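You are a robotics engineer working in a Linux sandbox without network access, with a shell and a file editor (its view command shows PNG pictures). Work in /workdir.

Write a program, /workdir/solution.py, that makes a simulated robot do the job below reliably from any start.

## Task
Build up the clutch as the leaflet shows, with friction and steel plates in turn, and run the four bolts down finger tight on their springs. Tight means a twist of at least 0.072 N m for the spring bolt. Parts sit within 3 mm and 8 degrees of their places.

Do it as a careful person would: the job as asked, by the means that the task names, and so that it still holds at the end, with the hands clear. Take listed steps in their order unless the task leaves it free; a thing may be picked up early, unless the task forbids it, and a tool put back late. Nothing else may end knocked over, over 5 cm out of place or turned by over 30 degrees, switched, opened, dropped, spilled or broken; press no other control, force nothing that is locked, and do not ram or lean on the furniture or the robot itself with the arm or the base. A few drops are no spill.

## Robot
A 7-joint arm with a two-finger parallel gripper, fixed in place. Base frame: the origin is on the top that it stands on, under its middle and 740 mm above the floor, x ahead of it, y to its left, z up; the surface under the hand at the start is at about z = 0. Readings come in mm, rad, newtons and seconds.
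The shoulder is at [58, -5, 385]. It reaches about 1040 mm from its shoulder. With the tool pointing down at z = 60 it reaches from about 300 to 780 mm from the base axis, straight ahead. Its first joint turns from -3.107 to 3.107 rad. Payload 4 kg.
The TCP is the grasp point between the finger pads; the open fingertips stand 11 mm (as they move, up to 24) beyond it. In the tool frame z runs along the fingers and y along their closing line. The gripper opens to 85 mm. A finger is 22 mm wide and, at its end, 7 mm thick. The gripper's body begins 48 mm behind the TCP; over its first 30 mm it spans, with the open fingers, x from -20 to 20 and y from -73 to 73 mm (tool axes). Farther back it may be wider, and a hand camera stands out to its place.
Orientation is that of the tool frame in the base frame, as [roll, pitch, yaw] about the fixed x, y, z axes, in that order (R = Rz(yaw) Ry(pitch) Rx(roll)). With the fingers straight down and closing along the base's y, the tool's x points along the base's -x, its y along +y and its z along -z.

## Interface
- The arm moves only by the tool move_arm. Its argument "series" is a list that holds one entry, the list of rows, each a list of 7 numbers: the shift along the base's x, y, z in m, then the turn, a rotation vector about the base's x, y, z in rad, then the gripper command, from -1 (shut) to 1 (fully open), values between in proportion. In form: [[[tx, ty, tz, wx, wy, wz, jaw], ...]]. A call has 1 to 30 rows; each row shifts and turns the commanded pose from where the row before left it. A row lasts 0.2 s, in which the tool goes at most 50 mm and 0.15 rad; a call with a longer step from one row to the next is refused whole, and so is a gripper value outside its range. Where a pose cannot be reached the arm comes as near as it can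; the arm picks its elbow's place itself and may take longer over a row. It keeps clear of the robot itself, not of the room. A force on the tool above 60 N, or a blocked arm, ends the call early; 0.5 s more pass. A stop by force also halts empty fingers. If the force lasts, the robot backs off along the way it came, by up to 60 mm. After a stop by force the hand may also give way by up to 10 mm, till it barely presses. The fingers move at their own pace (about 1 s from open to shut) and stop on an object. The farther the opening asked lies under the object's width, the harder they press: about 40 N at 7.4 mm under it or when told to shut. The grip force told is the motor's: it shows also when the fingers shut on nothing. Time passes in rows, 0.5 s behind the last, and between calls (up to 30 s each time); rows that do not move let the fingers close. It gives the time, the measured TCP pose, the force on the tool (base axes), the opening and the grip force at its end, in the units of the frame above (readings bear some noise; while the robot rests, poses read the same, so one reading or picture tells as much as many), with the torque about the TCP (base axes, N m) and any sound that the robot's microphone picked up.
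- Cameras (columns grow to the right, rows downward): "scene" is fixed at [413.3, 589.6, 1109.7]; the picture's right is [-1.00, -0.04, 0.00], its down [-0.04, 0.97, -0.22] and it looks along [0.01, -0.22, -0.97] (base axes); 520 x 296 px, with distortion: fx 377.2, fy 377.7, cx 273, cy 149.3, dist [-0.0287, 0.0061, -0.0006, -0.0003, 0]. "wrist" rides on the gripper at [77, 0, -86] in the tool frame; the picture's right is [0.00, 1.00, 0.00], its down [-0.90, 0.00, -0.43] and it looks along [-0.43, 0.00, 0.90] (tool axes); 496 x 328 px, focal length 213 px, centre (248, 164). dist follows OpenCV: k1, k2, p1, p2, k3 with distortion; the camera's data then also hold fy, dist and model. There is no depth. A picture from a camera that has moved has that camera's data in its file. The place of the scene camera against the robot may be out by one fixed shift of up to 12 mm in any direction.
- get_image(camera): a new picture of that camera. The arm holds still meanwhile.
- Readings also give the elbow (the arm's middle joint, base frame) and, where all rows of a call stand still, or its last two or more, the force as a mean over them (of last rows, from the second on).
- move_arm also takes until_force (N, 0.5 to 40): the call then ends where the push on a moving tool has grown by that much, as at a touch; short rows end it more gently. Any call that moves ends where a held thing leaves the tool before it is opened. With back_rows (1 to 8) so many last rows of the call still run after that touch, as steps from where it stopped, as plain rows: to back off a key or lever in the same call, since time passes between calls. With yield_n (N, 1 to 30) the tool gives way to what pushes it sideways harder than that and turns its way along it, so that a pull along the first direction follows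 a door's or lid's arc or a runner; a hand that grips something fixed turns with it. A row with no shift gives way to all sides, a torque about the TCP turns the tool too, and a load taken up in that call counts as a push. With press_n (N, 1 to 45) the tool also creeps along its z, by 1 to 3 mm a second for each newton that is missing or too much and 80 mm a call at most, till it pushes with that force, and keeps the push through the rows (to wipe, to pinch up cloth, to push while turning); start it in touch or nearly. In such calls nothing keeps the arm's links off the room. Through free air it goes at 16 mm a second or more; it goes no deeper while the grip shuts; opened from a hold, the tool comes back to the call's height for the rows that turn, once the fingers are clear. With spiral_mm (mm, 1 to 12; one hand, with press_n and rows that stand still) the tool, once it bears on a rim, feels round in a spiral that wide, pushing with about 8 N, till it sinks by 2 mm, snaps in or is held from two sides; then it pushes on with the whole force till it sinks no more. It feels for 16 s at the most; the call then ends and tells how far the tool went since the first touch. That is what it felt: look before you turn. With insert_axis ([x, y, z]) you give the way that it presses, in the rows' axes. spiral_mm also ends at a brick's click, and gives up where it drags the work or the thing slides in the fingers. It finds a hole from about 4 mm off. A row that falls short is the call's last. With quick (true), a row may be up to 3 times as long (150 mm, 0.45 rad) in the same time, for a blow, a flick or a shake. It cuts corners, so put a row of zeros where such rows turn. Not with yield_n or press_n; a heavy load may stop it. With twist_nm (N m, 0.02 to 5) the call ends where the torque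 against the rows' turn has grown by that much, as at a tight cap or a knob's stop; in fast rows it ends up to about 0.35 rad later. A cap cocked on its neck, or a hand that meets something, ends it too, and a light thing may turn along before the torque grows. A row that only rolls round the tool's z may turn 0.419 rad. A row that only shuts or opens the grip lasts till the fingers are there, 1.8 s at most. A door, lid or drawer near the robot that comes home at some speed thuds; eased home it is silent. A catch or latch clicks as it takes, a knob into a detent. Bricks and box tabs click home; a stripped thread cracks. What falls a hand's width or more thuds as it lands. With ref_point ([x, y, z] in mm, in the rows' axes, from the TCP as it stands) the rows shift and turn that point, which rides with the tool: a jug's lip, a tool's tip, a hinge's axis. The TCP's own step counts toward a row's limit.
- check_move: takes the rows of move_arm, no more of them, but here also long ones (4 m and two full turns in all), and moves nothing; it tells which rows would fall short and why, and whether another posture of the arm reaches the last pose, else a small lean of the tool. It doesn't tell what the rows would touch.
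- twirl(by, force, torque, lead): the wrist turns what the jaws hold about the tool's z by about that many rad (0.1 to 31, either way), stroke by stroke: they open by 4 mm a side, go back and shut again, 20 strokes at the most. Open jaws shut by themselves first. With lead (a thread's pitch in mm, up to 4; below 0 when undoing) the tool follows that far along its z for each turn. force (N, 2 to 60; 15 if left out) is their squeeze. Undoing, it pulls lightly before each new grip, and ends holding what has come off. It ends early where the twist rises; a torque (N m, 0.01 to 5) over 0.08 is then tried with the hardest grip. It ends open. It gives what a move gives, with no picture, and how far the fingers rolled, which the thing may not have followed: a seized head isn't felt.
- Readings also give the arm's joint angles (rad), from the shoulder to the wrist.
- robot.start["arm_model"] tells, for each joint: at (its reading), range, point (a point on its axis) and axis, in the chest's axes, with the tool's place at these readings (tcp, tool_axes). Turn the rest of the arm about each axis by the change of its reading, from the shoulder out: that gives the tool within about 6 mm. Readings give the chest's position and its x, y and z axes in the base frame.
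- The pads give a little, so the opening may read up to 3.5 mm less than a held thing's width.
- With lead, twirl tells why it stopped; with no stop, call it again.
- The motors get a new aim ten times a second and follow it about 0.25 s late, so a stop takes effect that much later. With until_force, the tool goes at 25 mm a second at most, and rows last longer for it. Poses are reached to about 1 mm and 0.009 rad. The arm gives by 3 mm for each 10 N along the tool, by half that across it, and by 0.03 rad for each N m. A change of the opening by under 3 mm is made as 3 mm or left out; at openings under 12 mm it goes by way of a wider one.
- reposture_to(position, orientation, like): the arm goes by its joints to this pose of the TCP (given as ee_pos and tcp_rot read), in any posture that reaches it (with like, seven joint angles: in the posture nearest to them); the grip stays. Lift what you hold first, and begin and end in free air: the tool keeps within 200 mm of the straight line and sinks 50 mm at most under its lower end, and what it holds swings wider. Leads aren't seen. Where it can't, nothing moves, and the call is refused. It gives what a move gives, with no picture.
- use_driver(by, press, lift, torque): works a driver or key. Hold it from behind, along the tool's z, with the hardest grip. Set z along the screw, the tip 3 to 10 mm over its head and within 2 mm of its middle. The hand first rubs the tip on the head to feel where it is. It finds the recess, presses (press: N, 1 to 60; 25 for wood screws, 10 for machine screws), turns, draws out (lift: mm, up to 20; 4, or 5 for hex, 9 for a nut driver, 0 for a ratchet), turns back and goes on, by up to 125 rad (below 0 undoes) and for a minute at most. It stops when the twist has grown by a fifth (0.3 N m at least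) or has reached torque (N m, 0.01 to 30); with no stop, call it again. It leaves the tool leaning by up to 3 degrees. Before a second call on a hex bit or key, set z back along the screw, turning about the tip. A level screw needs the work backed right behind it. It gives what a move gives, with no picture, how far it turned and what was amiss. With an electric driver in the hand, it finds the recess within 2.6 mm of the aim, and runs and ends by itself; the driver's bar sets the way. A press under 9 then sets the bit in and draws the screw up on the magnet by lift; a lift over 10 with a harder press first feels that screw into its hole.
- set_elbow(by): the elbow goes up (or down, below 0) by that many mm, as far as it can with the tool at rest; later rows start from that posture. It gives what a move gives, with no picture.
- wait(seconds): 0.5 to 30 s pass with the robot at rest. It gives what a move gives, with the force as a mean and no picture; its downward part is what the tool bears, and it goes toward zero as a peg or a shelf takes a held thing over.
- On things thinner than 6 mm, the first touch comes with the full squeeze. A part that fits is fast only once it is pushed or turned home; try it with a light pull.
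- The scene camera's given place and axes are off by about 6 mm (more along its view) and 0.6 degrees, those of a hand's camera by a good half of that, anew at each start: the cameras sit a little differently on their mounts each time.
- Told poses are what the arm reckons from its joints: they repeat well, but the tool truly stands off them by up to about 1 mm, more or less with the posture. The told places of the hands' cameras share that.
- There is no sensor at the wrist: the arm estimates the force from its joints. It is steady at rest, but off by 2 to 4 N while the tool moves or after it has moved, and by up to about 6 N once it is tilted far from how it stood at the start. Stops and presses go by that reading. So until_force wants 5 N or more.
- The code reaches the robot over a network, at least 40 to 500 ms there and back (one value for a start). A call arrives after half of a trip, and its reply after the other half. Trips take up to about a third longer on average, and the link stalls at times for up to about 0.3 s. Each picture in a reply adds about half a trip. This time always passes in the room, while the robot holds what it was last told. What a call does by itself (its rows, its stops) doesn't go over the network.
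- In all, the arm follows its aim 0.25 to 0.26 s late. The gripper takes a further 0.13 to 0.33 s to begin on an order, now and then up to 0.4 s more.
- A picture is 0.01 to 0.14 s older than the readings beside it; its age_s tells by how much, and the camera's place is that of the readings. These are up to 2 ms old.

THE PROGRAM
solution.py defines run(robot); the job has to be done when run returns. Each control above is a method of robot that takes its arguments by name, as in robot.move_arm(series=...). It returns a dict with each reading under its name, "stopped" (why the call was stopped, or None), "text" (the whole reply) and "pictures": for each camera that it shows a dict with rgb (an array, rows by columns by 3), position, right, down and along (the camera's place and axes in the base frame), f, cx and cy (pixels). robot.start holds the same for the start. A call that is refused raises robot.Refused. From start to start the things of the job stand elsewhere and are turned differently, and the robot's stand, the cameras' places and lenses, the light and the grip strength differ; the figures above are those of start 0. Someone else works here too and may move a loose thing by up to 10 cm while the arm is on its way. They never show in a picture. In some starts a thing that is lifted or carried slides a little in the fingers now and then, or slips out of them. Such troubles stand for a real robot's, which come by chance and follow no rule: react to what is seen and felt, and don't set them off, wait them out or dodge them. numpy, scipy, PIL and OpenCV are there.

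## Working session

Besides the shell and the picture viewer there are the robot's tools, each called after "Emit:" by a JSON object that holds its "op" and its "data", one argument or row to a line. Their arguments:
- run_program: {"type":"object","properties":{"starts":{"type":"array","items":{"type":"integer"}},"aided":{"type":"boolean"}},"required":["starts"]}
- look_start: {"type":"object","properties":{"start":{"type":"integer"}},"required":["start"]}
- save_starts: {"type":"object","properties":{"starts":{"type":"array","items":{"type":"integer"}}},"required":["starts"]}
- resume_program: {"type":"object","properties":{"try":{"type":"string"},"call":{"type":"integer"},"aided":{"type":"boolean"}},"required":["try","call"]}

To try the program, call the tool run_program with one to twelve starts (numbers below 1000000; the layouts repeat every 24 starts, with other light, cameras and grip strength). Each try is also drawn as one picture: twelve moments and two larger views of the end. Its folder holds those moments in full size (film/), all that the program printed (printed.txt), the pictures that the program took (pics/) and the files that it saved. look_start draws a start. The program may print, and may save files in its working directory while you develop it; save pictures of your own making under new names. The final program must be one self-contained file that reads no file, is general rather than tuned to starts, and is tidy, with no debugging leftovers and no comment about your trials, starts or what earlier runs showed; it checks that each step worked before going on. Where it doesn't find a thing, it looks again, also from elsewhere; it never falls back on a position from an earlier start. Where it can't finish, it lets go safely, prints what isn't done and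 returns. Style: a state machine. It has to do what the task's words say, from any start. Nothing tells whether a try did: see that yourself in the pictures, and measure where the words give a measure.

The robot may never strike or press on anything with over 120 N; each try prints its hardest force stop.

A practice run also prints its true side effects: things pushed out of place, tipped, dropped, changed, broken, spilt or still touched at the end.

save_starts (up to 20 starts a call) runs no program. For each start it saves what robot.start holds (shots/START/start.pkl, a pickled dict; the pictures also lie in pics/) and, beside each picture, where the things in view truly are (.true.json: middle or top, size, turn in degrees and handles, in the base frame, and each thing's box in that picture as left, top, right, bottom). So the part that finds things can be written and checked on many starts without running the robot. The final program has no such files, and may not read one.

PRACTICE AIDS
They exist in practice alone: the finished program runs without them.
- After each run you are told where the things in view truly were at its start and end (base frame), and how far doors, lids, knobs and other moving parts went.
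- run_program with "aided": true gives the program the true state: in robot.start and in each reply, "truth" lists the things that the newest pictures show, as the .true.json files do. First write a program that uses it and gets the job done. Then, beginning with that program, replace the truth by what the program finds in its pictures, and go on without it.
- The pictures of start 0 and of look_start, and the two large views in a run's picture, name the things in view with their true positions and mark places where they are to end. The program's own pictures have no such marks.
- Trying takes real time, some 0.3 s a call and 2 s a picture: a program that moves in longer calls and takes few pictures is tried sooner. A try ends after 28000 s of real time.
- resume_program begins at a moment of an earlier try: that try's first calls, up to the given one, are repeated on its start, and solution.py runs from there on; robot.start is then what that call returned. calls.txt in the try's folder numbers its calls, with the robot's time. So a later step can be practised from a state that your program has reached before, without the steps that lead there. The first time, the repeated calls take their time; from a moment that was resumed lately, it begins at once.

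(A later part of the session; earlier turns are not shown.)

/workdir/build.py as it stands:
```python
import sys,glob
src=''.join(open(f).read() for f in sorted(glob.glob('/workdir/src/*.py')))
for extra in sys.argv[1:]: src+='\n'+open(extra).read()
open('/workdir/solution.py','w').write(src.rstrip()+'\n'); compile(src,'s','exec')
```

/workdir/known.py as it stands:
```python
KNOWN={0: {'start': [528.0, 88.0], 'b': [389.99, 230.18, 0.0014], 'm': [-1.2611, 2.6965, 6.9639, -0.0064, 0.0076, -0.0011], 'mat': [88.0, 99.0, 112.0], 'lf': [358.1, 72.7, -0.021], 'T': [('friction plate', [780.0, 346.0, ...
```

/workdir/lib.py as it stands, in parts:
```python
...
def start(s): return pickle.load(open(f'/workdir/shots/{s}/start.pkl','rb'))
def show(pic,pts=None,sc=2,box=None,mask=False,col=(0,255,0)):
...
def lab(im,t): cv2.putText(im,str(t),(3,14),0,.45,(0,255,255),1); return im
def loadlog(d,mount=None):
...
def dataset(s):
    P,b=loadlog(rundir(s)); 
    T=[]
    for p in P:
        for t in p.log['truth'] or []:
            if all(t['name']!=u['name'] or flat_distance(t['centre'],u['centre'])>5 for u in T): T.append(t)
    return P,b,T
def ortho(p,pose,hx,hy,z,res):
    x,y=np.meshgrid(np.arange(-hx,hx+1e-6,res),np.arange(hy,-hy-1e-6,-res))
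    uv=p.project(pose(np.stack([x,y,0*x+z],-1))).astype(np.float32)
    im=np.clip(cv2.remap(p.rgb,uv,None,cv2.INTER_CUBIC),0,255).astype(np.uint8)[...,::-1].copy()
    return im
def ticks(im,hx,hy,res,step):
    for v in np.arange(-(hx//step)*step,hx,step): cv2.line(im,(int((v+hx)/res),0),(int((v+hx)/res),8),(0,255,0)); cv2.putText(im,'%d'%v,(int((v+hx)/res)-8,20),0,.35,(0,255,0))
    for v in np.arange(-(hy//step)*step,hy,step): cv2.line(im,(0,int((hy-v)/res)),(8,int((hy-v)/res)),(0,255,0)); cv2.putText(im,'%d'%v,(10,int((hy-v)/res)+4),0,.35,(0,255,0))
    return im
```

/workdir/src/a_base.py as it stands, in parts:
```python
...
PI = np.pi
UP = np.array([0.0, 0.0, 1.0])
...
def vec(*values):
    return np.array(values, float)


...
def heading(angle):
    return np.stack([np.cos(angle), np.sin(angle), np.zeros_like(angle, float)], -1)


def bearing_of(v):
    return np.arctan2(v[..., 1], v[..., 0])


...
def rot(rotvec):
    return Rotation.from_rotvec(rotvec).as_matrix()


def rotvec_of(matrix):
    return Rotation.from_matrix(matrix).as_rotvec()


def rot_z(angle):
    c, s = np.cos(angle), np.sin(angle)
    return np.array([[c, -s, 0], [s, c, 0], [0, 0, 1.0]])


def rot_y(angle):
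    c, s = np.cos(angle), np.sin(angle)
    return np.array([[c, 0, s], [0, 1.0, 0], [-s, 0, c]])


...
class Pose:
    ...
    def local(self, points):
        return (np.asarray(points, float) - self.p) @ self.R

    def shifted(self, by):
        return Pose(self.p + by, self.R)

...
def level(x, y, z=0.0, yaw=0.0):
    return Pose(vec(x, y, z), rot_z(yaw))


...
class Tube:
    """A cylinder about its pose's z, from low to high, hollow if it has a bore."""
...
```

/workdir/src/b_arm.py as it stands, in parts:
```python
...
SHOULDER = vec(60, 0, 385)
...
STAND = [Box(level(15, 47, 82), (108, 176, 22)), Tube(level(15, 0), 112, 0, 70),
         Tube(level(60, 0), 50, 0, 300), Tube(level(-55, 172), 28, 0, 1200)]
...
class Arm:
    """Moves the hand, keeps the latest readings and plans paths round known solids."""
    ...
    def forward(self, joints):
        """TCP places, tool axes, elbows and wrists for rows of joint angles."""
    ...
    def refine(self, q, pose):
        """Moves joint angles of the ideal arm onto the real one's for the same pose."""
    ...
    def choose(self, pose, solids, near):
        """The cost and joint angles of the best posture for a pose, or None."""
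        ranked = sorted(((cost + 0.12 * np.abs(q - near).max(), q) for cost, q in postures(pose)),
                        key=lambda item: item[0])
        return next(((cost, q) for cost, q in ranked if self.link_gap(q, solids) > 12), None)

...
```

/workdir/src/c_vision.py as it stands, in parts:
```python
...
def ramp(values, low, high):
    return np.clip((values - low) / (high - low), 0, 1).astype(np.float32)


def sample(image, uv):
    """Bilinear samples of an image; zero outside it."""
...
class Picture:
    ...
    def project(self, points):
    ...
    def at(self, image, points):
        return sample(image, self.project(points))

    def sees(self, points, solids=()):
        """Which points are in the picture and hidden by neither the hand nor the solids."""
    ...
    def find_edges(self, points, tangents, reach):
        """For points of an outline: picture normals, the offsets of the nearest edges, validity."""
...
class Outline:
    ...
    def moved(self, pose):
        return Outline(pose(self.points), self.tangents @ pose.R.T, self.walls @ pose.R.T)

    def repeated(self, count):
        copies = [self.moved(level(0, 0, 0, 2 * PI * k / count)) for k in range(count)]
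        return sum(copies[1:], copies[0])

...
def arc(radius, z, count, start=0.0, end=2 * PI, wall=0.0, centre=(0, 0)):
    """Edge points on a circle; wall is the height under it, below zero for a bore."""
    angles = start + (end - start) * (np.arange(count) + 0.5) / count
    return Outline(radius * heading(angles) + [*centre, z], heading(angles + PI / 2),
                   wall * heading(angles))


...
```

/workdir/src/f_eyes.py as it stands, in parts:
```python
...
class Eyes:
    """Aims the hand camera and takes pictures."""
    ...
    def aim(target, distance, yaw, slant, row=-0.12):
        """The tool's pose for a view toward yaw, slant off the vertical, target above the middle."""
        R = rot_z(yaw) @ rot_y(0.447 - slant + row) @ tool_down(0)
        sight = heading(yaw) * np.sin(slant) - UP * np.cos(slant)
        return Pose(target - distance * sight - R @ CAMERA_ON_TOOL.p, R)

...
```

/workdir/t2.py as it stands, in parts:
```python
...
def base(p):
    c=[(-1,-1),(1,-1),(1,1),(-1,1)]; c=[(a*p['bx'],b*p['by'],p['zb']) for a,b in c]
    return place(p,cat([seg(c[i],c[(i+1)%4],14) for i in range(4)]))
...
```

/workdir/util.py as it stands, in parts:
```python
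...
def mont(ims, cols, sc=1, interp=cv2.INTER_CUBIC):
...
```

```bash
cd /workdir && for d in $(ls -d runs/013*); do echo $d; grep -v '^\s*$' $d/printed.txt | cut -c1-130 ; done
cat > t7.py <<'E'
from lib import *
ims=[]
for s in (14,12):
    P,_=loadlog(f'runs/013_start{s}')
    for p in P:
        c=p.project(vec(*p.log['tag'][1])); r=85 if 'plate' in p.log['tag'][0] else 30
        im=cv2.getRectSubPix(np.clip(p.rgb[...,::-1]*1.3,0,255).astype(np.uint8),(2*r,2*r),(float(c[0]),float(c[1])))
        ims.append(lab(cv2.resize(im,(300,300),interpolation=cv2.INTER_CUBIC),len(ims)))
cv2.imwrite('v/a.png',mont(ims,6))
E
python t7.py
```

```text
runs/013_start12
clutch pressure plate 0 1.1 a pose is out of reach
clutch pressure plate 0 0 the arm did not arrive: the force on the tool passed its limit at 72 N (the readings are from after the 
runs/013_start14
skip lifter pin 0 0.45 2.329835013050605
skip lifter pin -1.5 0.8 7.141126754627329
skip lifter pin 0 1.1 3.3234147959440037
skip lifter pin 0 0 -22.5147015912994
skip lifter pin 2.6 0.7 7.584466318997514
skip lifter pin -2.6 0.7 7.584466318997514
spring bolt 0 1.1 a pose is out of reach
skip release bearing 0 0 0.020870491560813775
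```

View /workdir/v/a.png

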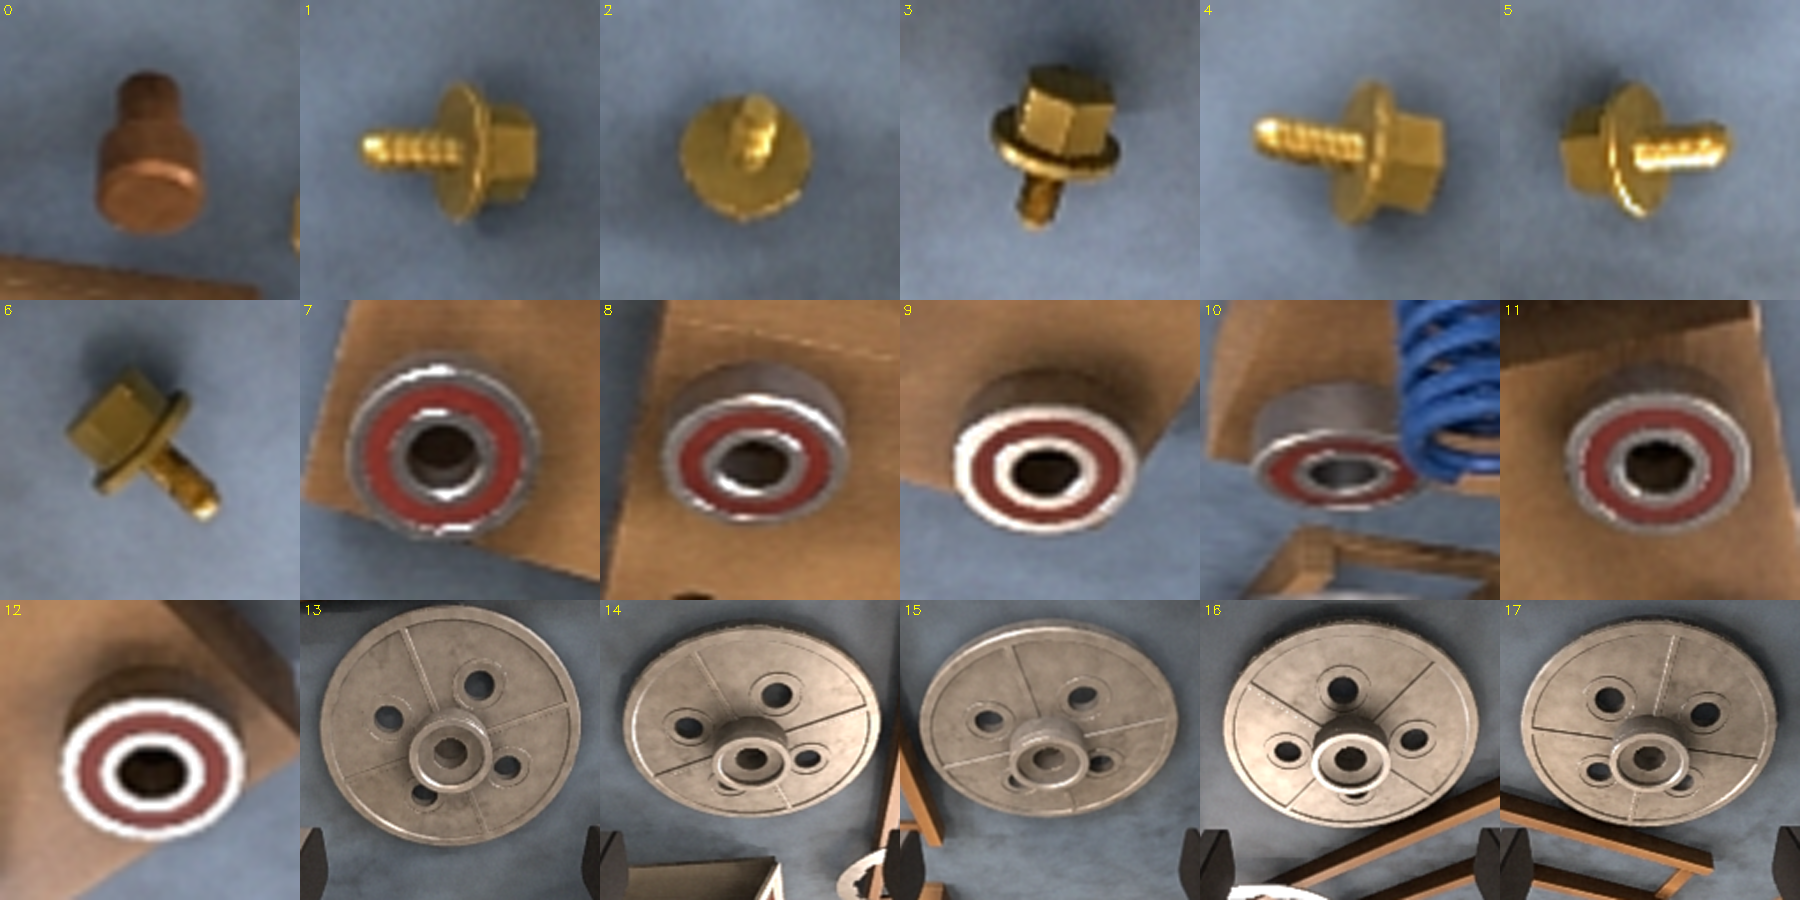

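```bash
cd /workdir && cat runs/013_start12/calls.txt; ls runs/013_start12 runs/013_start12/film; cat > t7.py <<'E'
from lib import *
exec(open('known.py').read())
P,_=loadlog('runs/013_start12')
for p in P: print(p.log['q'].round(2),p.tool.p.round(),p.log['time'])
class R: start=start(12)
arm=Arm(R); c=vec(*P[0].log['tag'][1]); out=bearing_of(c-SHOULDER)
pose=Eyes.aim(c,145,out,0,-.05); q0=P[2].log['q']; q1=arm.refine(arm.choose(pose,STAND,q0)[1],pose); print(q1.round(2),pose.p)
p,Rr,e,w=arm.forward(np.linspace(q0,q1,9)); k=KNOWN[12]; b=level(*k['b'][:2],0,k['b'][2])
print(np.c_[b.local(p),b.local(w)].round())
E
python t7.py
```

```text
1 2.5 s reposture_to
2 2.7 s get_image
3 8.7 s reposture_to
4 8.8 s get_image
5 14.5 s reposture_to
6 16.1 s reposture_to
7 16.2 s get_image
8 19.1 s reposture_to
9 21.8 s reposture_to
10 26.4 s reposture_to
11 26.5 s get_image
12 29.4 s reposture_to
13 29.5 s get_image
runs/013_start12:
calls.txt
film
film.png
log.pkl
pics
printed.txt
solution.py

runs/013_start12/film:
00_0s.png
01_0s.png
02_9s.png
03_9s.png
04_14s.png
05_14s.png
06_22s.png
07_22s.png
08_29s.png
09_29s.png
10_30s.png
11_30s.png
[-0.54  0.88  0.45  1.91 -0.8   0.48 -2.42] [ 362. -336.   66.] 2.5
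[-1.14  0.9   0.    1.85 -0.72  0.61 -0.7 ] [ 345. -332.   72.] 8.7
[-0.54  0.9   0.01  1.85  0.72  0.61  0.7 ] [ 360. -318.   71.] 16.1
[-0.92  0.96  0.03  1.58 -0.19  0.88 -0.3 ] [ 353. -330.   72.] 26.4
[-0.74  0.96  0.    1.58  0.17  0.88  0.33] [ 357. -327.   72.] 29.4
[-0.49  1.25  0.74  1.27  2.46 -1.31  0.46] [ 378.24048926 -354.08327475   44.91632853]
[[-311. -161.   72. -189. -159.  356.]
 [-309. -262.   63. -209. -184.  346.]
 [-291. -339.   64. -229. -207.  337.]
 [-264. -384.   63. -250. -229.  330.]
 [-238. -394.   55. -270. -249.  326.]
 [-225. -373.   40. -288. -268.  324.]
 [-235. -326.   26. -305. -286.  325.]
 [-269. -264.   24. -318. -302.  327.]
 [-323. -199.   45. -329. -318.  330.]]
```

View /workdir/runs/013_start12/film.png

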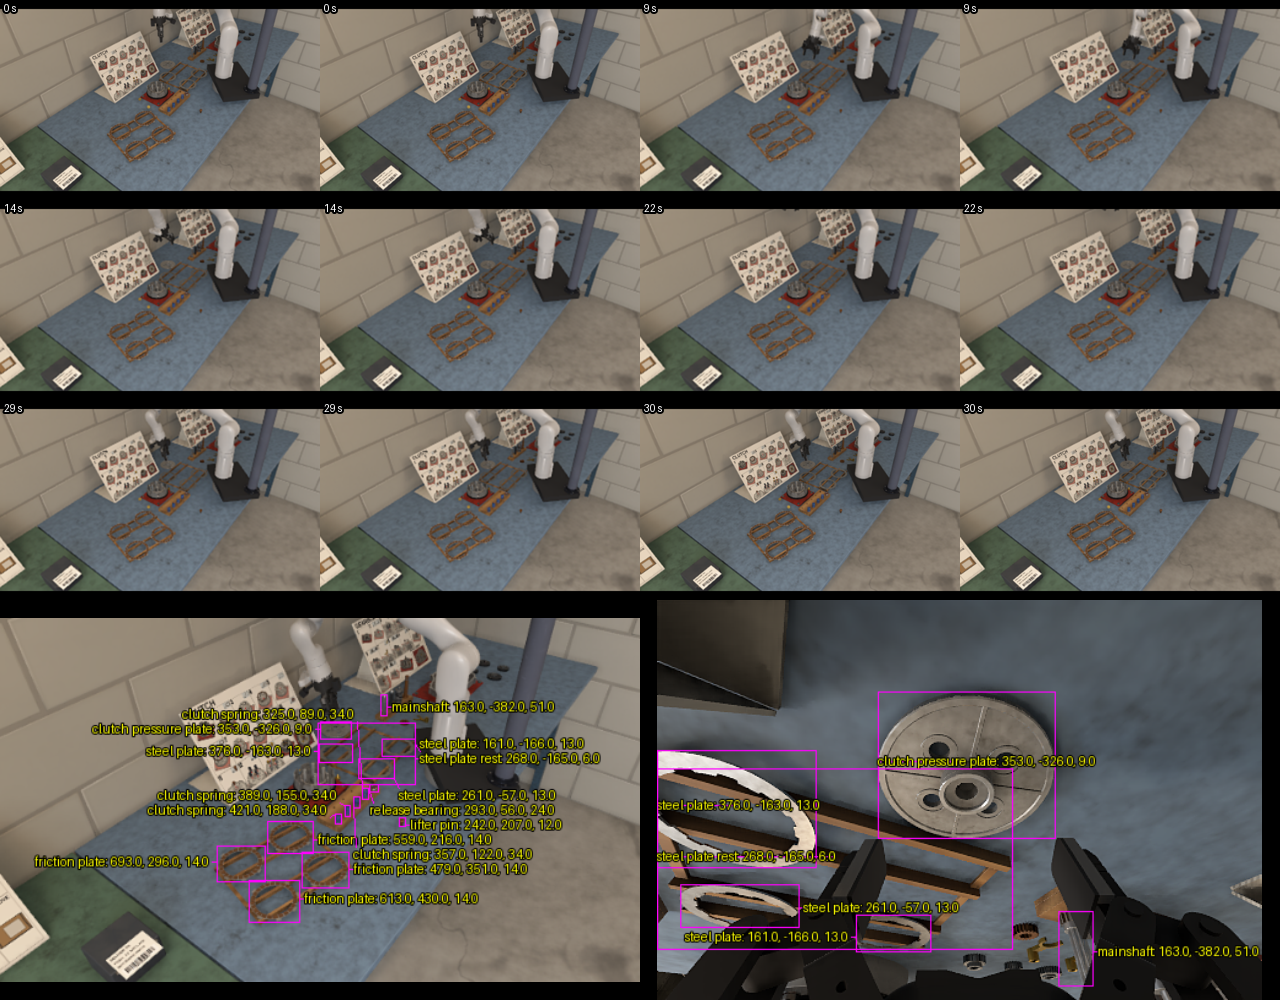

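```bash
cd /workdir
cat > t7.py <<'E'
from lib import *
exec(open('known.py').read())
import collections
D=collections.defaultdict(list); raw=collections.defaultdict(list)
def disc(r,z,r0=0):
    g=np.array([(x,y,z) for x in np.arange(-r,r,1.) for y in np.arange(-r,r,1.) if r0<=np.hypot(x,y)<r]); return g
for s in range(24):
    P,b,T=dataset(s); k=KNOWN[s]; b=level(*k['b'][:2],0,k['b'][2]); m=Pose(vec(*k['m'][:3]),rot(k['m'][3:]))
    S=[t for t in T if t['name'] in('clutch spring','release bearing')]; blk=level(*np.mean([t['centre'] for t in S],0)[:2],0,np.radians(S[0]['yaw']))
    for p in P:
        p.camera=p.told@m
        def add(n,pts):
            pts=pts[p.sees(pts,[Tube(b,75,8,86)])]
            if len(pts) and np.linalg.norm(pts[0]-p.camera.p)<330:
                D[n].append(np.stack([p.at(f,pts) for f in (p.red,p.yellow,p.bright)],1)); raw[n,s].append(D[n][-1])
        for t in T:
            c=vec(*t['centre'])
            if t['name']=='spring bolt' and t['tilt']>100: add('bolt',c+disc(2.5,0))
            if t['name']=='lifter pin': add('pin',c+disc(3.5,4))
            if t['name']=='clutch spring': add('spring',c+disc(3,0))
            if t['name']=='release bearing': add('seal',c+disc(10,4,8))
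            if t['name']=='friction plate': add('pad',c+disc(52,1,48)[::5])
            if t['name']=='steel plate': add('steel',c+disc(52,1,48)[::5])
            if t['name']=='clutch pressure plate': add('pp',c+disc(48,-4,42)[::5])
        add('wood',blk(np.array([(x,30,20) for x in range(-100,100,3)]))); add('base',b(np.array([(x,y,7) for x in (-50,-45,45,50) for y in (-66,66)])))
        add('mat',b(np.array([(x,y,0) for x in range(-100,100,20) for y in (340,360)])))
for n,v in D.items():
    v=np.vstack(v); med=np.array([np.median(np.vstack(raw[n,s]),0) for s in range(24) if raw[n,s]])
    print(n,len(v),*['%s %s'%(f,np.percentile(v[:,i],[2,10,50,90,98]).round(2)) for i,f in enumerate(('red','yel','br'))],'sd of start medians',med.std(0).round(3))
E
python t7.py
```

```text
pad 31912 red [0.21 0.26 0.46 0.5  0.51] yel [0.19 0.23 0.47 0.53 0.55] br [-0.56 -0.47 -0.31  0.08  0.34] sd of start medians [0.014 0.024 0.06 ]
bolt 5695 red [0.17 0.25 0.34 0.41 0.45] yel [0.4  0.6  0.84 1.08 1.24] br [-0.71 -0.49 -0.07  0.45  0.7 ] sd of start medians [0.023 0.065 0.151]
spring 16053 red [-0.45 -0.35 -0.15  0.25  0.39] yel [-0.41 -0.35 -0.25  0.08  0.39] br [-1.39 -1.04 -0.52 -0.09  0.15] sd of start medians [0.044 0.024 0.107]
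base 705 red [0.65 0.91 1.11 1.2  1.24] yel [0.2  0.24 0.31 0.38 0.44] br [-1.42 -1.28 -0.8  -0.54 -0.24] sd of start medians [0.032 0.02  0.088]
pin 3450 red [0.45 0.49 0.53 0.56 0.59] yel [0.47 0.52 0.61 0.69 0.75] br [-0.94 -0.62 -0.36 -0.01  0.22] sd of start medians [0.011 0.025 0.116]
wood 10709 red [0.3  0.35 0.4  0.43 0.44] yel [0.3  0.41 0.52 0.56 0.58] br [-0.17 -0.06  0.09  0.24  0.34] sd of start medians [0.012 0.02  0.055]
steel 66697 red [0.09 0.13 0.15 0.17 0.18] yel [0.1  0.13 0.17 0.19 0.2 ] br [-0.34 -0.1   0.13  0.56  0.83] sd of start medians [0.008 0.011 0.107]
seal 17311 red [0.16 0.25 0.58 0.82 0.91] yel [0.1  0.13 0.2  0.26 0.29] br [-0.78 -0.67 -0.4   0.28  0.6 ] sd of start medians [0.081 0.018 0.128]
mat 1010 red [-0.03 -0.02 -0.    0.02  0.03] yel [-0.03 -0.02 -0.01  0.01  0.02] br [0.07 0.15 0.27 0.39 0.47] sd of start medians [0.01  0.009 0.072]
pp 27990 red [0.14 0.15 0.16 0.17 0.18] yel [0.14 0.16 0.17 0.19 0.2 ] br [-0.12 -0.01  0.15  0.41  0.56] sd of start medians [0.005 0.007 0.11 ]
```

```bash
cd /workdir
cat >> lib.py <<'E'
def measure(pics,make,par,free,reaches=(3,2,1.5,1,1),shift=.7):
    par=dict(par); off=np.zeros((len(pics),3))
    for reach in reaches:
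        o=make(par); obs=[]
        for p,d in zip(pics,off):
            X=o.points+d; seen=p.sees(X); n,of,v=p.find_edges(X,o.tangents,reach); obs.append((seen&v,p.project(X)+n*of[:,None],n))
        def res(x):
            o=make(dict(par,**dict(zip(free,x)))); D=x[len(free):].reshape(-1,3)
            return np.concatenate([((p.project(o.points+d)-uv)*n).sum(1)[ok] for p,d,(ok,uv,n) in zip(pics,D,obs)]+[D.ravel()*shift*4])
        r=optimize.least_squares(res,np.r_[[par[k] for k in free],off.ravel()],loss='cauchy',f_scale=.4,max_nfev=12); par.update(zip(free,r.x)); off=r.x[len(free):].reshape(-1,3)
    print({k:round(float(par[k]),2) for k in free},'med',np.median(abs(r.fun)).round(2))
    return par,off
E
cat > t7.py <<'E'
from lib import *
P,_=loadlog('runs/013_start12'); t=P[0].log['tag']
def make(q):
    o=arc(q['hr'],q['hz'],16,centre=(q['hc'],0)).repeated(4)+arc(q['br'],q['bz'],40)+arc(q['sr'],q['bz'],30)+arc(q['R'],q['Rz'],60)+arc(q['ir'],q['iz'],16)+arc(q['rr'],q['rz'],60)+arc(q['cr'],q['cz'],16,centre=(q['hc'],0)).repeated(4)
    return o.moved(level(q['x'],q['y'],0,q['yaw']))
best=None
par=dict(x=t[1][0],y=t[1][1],yaw=np.radians(t[2]+45),hr=6.3,hz=4,hc=28,br=16.5,bz=18,sr=13.2,R=55,Rz=4,ir=6,iz=10,rr=50,rz=4,cr=10,cz=4)
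par,off=measure(P,make,par,['x','y','yaw']); par,off=measure(P,make,par,list(par)); print(np.degrees(par['yaw']),t,off.round(2))
ims=[show(p,make(par).points+d,3,270) for p,d in zip(P,off)]
ims.append(ticks(ortho(P[0],level(par['x'],par['y'],0,par['yaw']),60,60,4,.222),60,60,.222,10))
cv2.imwrite('v/a.png',mont(ims,3))
P,_=loadlog('runs/013_start14'); P=[p for p in P if 'bearing' in p.log['tag'][0]]; t=P[0].log['tag']
def make(q): return (arc(q['r1'],q['z'],30)+arc(q['r2'],q['z'],30)+arc(q['r3'],q['z'],30)+arc(q['r4'],q['z'],20)).moved(level(q['x'],q['y']))
par=dict(x=t[1][0],y=t[1][1],z=28,r1=13,r2=11,r3=7.5,r4=5)
par,off=measure(P,make,par,['x','y']); par,off=measure(P,make,par,list(par))
E
python t7.py
```

```text
{'x': 352.59, 'y': -325.31, 'yaw': 0.3} med 0.37
{'x': 352.71, 'y': -325.35, 'yaw': 0.31, 'hr': 6.0, 'hz': 5.71, 'hc': 28.08, 'br': 16.59, 'bz': 18.36, 'sr': 13.47, 'R': 54.74, 'Rz': 6.74, 'ir': 6.8, 'iz': 14.56, 'rr': 50.09, 'rz': 5.68, 'cr': 9.58, 'cz': 4.9} med 0.2
17.519527714913412 ('clutch pressure plate', [353.0, -326.0, 9.0], -28.0, 0, 0.45) [[-0.35  0.23  0.04]
 [ 0.1  -0.02 -0.26]
 [ 0.01 -0.03  0.03]
 [-0.18  0.51 -0.56]
 [ 0.38 -0.07  0.03]]
{'x': 505.78, 'y': -215.67} med 0.21
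{'x': 505.92, 'y': -215.57, 'z': 27.92, 'r1': 12.95, 'r2': 10.64, 'r3': 7.23, 'r4': 4.88} med 0.17
```

View /workdir/v/a.png

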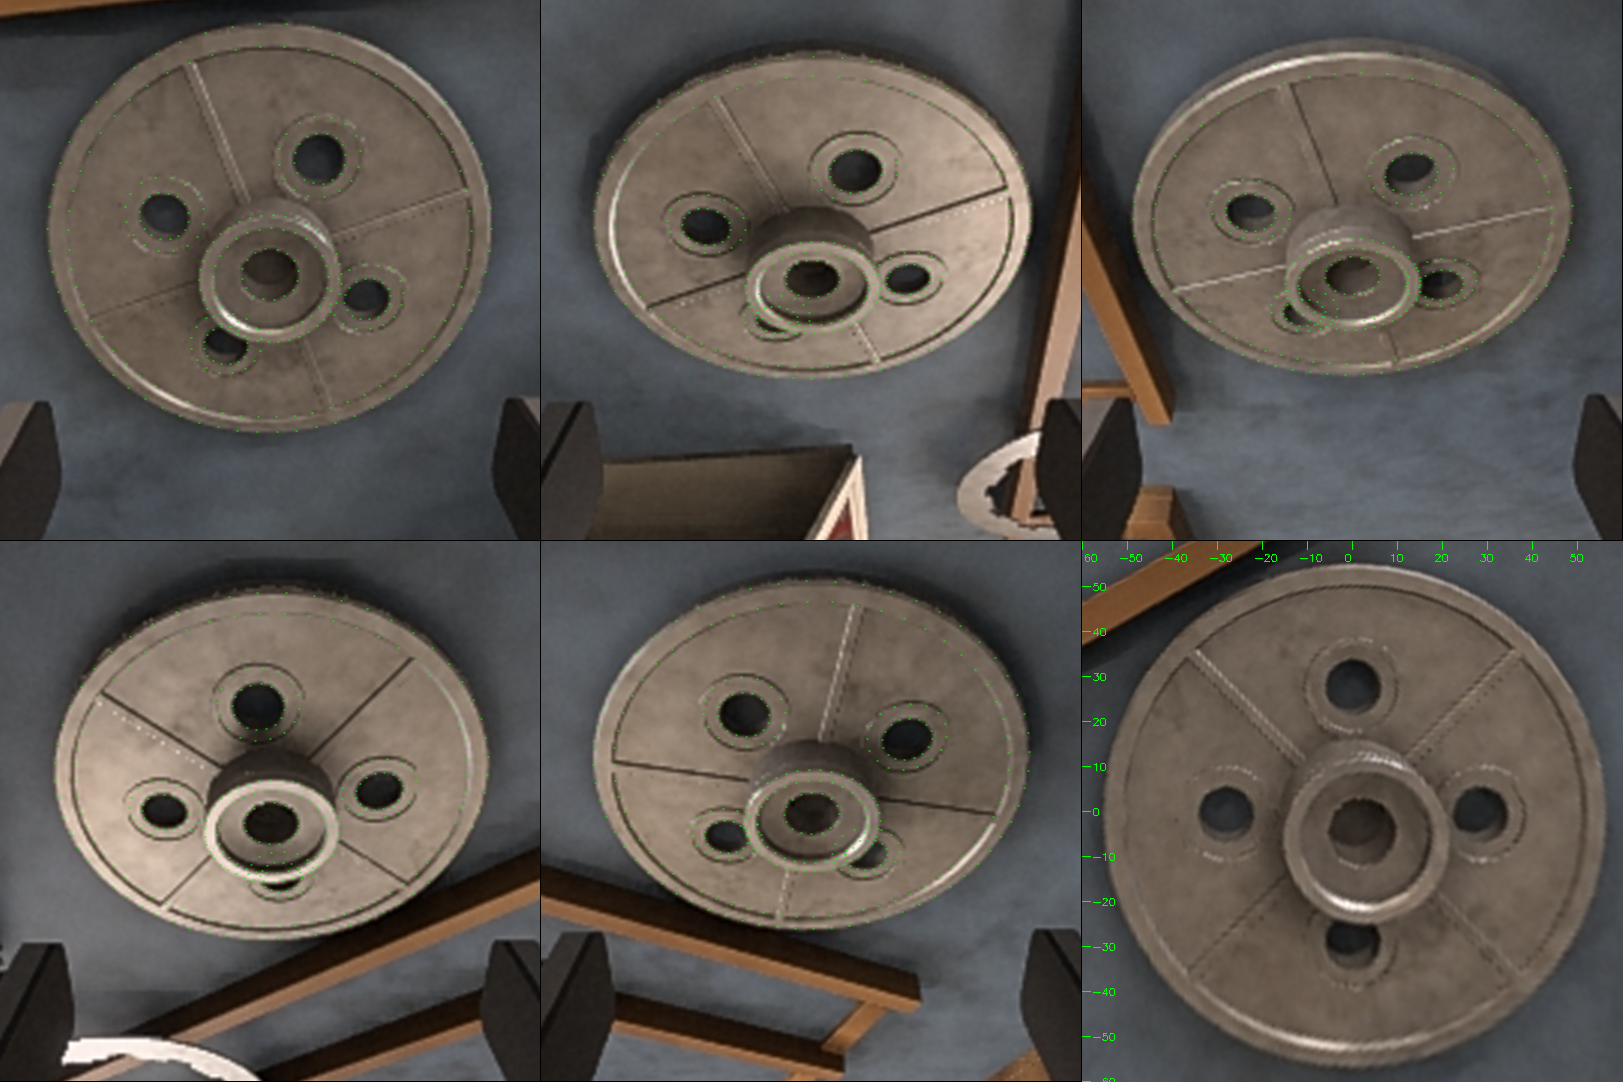

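```bash
cd /workdir
cat >> src/c_vision.py <<'E'
def drum(radius, low, high, sides=16):
    """The corner points of a convex piece of a turned part."""
    ring = radius * heading(np.arange(sides) * 2 * PI / sides)
    return np.vstack([ring + low * UP, ring + high * UP])


class Patch:
    """The piece of a picture round a small part, with how much each pixel is of its colour."""
    FINE = 3

    def __init__(self, picture, place, size, colour, hiders=()):
        self.picture = picture
        depth = max(picture.camera.local(place)[2], 50.0)
        half = int(size * picture.focal[0] / depth * 1.25) + 3
        self.corner = np.round(picture.project(place)) - half
        u, v = np.meshgrid(*[np.arange(2 * half + 1)] * 2)
        uv = np.stack([u, v], -1) + self.corner
        self.share = sample(colour(picture), uv)
        self.weight = sample(picture.free, uv)
        if hiders:
            rays = np.dstack([(uv[::3, ::3] - picture.centre) / picture.focal, 1 + 0 * u[::3, ::3]])
            seen = picture.sees(picture.camera((depth - 6) * rays), hiders)
            self.weight *= cv2.resize(seen.astype(np.float32), u.shape)

    def draw(self, pieces, pose):
        fine = np.zeros(np.multiply(self.share.shape, self.FINE), np.uint8)
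        for piece in pieces:
            uv = (self.picture.project(pose(piece)) - self.corner + 0.5) * self.FINE - 0.5
            hull = cv2.convexHull(np.round(16 * np.clip(uv, -2e3, 2e3)).astype(np.int32))
            cv2.fillConvexPoly(fine, hull, 255, shift=4)
        image = cv2.resize(fine, self.share.shape, interpolation=cv2.INTER_AREA)
        return cv2.GaussianBlur(image.astype(np.float32) / 255, (0, 0), 0.8)

    def misses(self, pieces, pose):
        return ((self.share - self.draw(pieces, pose)) * self.weight).ravel()

    def overlap(self, pieces, pose):
        """How well the shape and the colour cover each other, from 0 to 1."""
        drawn = self.draw(pieces, pose)
        near = self.weight * (cv2.dilate(drawn, np.ones((7, 7))) > 0.3)
        return float((np.minimum(drawn, self.share) * near).sum()
                     / ((np.maximum(drawn, self.share) * near).sum() + 0.15 * drawn.sum() + 1e-6)
                     * 1.15)


def fit_silhouette(patches, pieces, pose, spread, rounds=8):
    """Moves a shape onto its colour in the patches; returns its pose and the mean overlap."""
    first, prior = pose, 1 / np.asarray(spread, float)
    steps = [(k, 0.5 if k < 3 else 0.05) for k in range(6) if spread[k] > 1e-2]

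    def moved(by):
        return Pose(pose.p + by[:3], rot(by[3:]) @ pose.R)

    def misses(at):
        return np.concatenate([patch.misses(pieces, at) for patch in patches])

    for _ in range(rounds):
        now = misses(pose)
        rows = np.zeros((len(now), 6))
        for k, size in steps:
            nudge = size * np.eye(6)[k]
            rows[:, k] = (misses(moved(-nudge)) - misses(moved(nudge))) / (2 * size)
        drift = np.r_[pose.p - first.p, rotvec_of(pose.R @ first.R.T)]
        step = np.linalg.solve(rows.T @ rows + np.diag(prior ** 2), rows.T @ now - prior ** 2 * drift)
        pose = moved(1.3 * step)
        if np.abs(step[:3]).max() < 0.03 and np.abs(step[3:]).max() < 0.004:
            break
    return pose, float(np.mean([patch.overlap(pieces, pose) for patch in patches]))


E
cat > t7.py <<'E'
from lib import *
def brass(p):
    share=np.maximum(ramp(p.yellow-1.3*p.red,.06,.26),ramp(p.yellow,.6,.75)*ramp(p.red,.5,.42))*ramp(p.yellow,.15,.35)
    shine=ramp(p.bright,.5,.8)*ramp(p.yellow,.2,.3)*(cv2.dilate(share,np.ones((3,3)))>.5)
    return np.maximum(share,shine)
def copper(p): return ramp(p.warm,.3,.75)*ramp(p.red,.9,.7)
def blue(p): return ramp(p.warm,-.08,-.3)
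P,_=loadlog('runs/013_start14'); Q=[p for p in P if 'bolt' in p.log['tag'][0]]; t=Q[0].log['tag']; print(t)
def bolt(q): return [drum(q[0],-q[1],0),drum(q[2],0,q[3],24),drum(q[4],0,q[5],6)]
dims=np.array([3,14,9.5,2,6.9,9.])
pat=[Patch(p,vec(*t[1]),20,brass) for p in Q]
c=[Pose(vec(*t[1]),rot_z(y)@rot_y(np.radians(112))@rot_z(r)) for y in np.arange(0,6.28,.3) for r in (0,.52)]
pose=max(c,key=lambda q:np.mean([p.overlap(bolt(dims),q) for p in pat]))
pose,o=fit_silhouette(pat,bolt(dims),pose,(9,9,9,1,1,1),20); print(pose.p,np.degrees(pose.tilt),o)
def res(x):
    D=x[12:].reshape(-1,3)
    return np.concatenate([p.misses(bolt(dims+x[:6]),Pose(pose.p+x[6:9]+d,rot(x[9:12]*.1)@pose.R)) for p,d in zip(pat,D)]+[D.ravel()])
x=np.zeros(12+3*len(pat))
for it in range(10):
    J=np.stack([(res(x+.3*e)-res(x-.3*e))/.6 for e in np.eye(len(x))],1); x-=np.linalg.solve(J.T@J+.1*np.eye(len(x)),J.T@res(x))
dims+=x[:6]; pose=Pose(pose.p+x[6:9],rot(x[9:12]*.1)@pose.R); print(dims.round(2),pose.p,np.degrees(pose.tilt),pose.R.round(2),pose((0,0,-2.5)))
ims=[]
for p,d in zip(pat,x[12:].reshape(-1,3)):
    ims.append(cv2.resize((np.dstack([0*p.share,p.draw(bolt(dims),pose.shifted(d)),p.share])*255).astype(np.uint8),(250,250),interpolation=0))
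# pin and spring from the data set
for name,col,mk,dims in (('lifter pin',copper,lambda q:[drum(q[0],0,q[1]),drum(q[2],q[1],q[3],24)],np.array([4.5,10,7.5,23.])),('clutch spring',blue,lambda q:[drum(q[0],0,q[1],24)],np.array([8.5,27.]))):
  for s in (14,9,2):
    P,b,T=dataset(s); t=[t for t in T if t['name']==name][0]; c=vec(*t['centre']); z=0 if 'pin' in name else 20
    if s==14: P+=loadlog('runs/013_start14')[0]
    Q=sorted([p for p in P if p.sees(c+[[0,0,0],[20,0,0],[-20,0,0],[0,20,0],[0,-20,0]],[Tube(b,62,0,80)]).all()],key=lambda p:np.linalg.norm(p.camera.p-c))[:5]
    pat=[Patch(p,c,18,col) for p in Q]; pose=level(*c[:2],z); n=len(dims)
    def res(x):
        D=x[n+2:].reshape(-1,3)
        return np.concatenate([p.misses(mk(dims+x[:n]),pose.shifted(np.r_[x[n:n+2],0]+d)) for p,d in zip(pat,D)]+[D.ravel()])
    x=np.zeros(n+2+3*len(pat))
    for it in range(10):
        J=np.stack([(res(x+.3*e)-res(x-.3*e))/.6 for e in np.eye(len(x))],1); x-=np.linalg.solve(J.T@J+.1*np.eye(len(x)),J.T@res(x))
    print(name,s,(dims+x[:n]).round(2),x[n:n+2].round(2))
    for p,d in list(zip(pat,x[n+2:].reshape(-1,3)))[:2]:
        ims.append(cv2.resize((np.dstack([0*p.share,p.draw(mk(dims+x[:n]),pose.shifted(np.r_[x[n:n+2],0]+d)),p.share])*255).astype(np.uint8),(250,250),interpolation=0))
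cv2.imwrite('v/a.png',mont(ims,6))
E
python t7.py
```

```text
('spring bolt', [286.0, -181.0, 10.0], 41.0, 107, 0.45)
[ 287.05832948 -180.34966414    9.48958605] 108.17839763321628 0.7961877584457397
[ 2.27 12.76  8.83  0.67  6.37  8.55] [ 287.10798061 -180.33123383    9.67481948] 108.41590194327578 [[-0.18 -0.67  0.72]
 [-0.27  0.74  0.62]
 [-0.95 -0.08 -0.32]] [ 285.30951187 -181.87776422   10.46460042]
lifter pin 14 [ 4.04 13.47  7.11 21.35] [-0.25 -0.21]
lifter pin 9 [ 3.63 14.25  6.96 21.43] [-0.87 -0.3 ]
lifter pin 2 [ 3.63 13.74  6.82 21.22] [1.   1.53]
clutch spring 14 [ 7.74 24.92] [-0.9   0.27]
clutch spring 9 [ 7.7  25.52] [-0.85 -0.77]
clutch spring 2 [ 7.13 25.38] [1.36 1.18]
```

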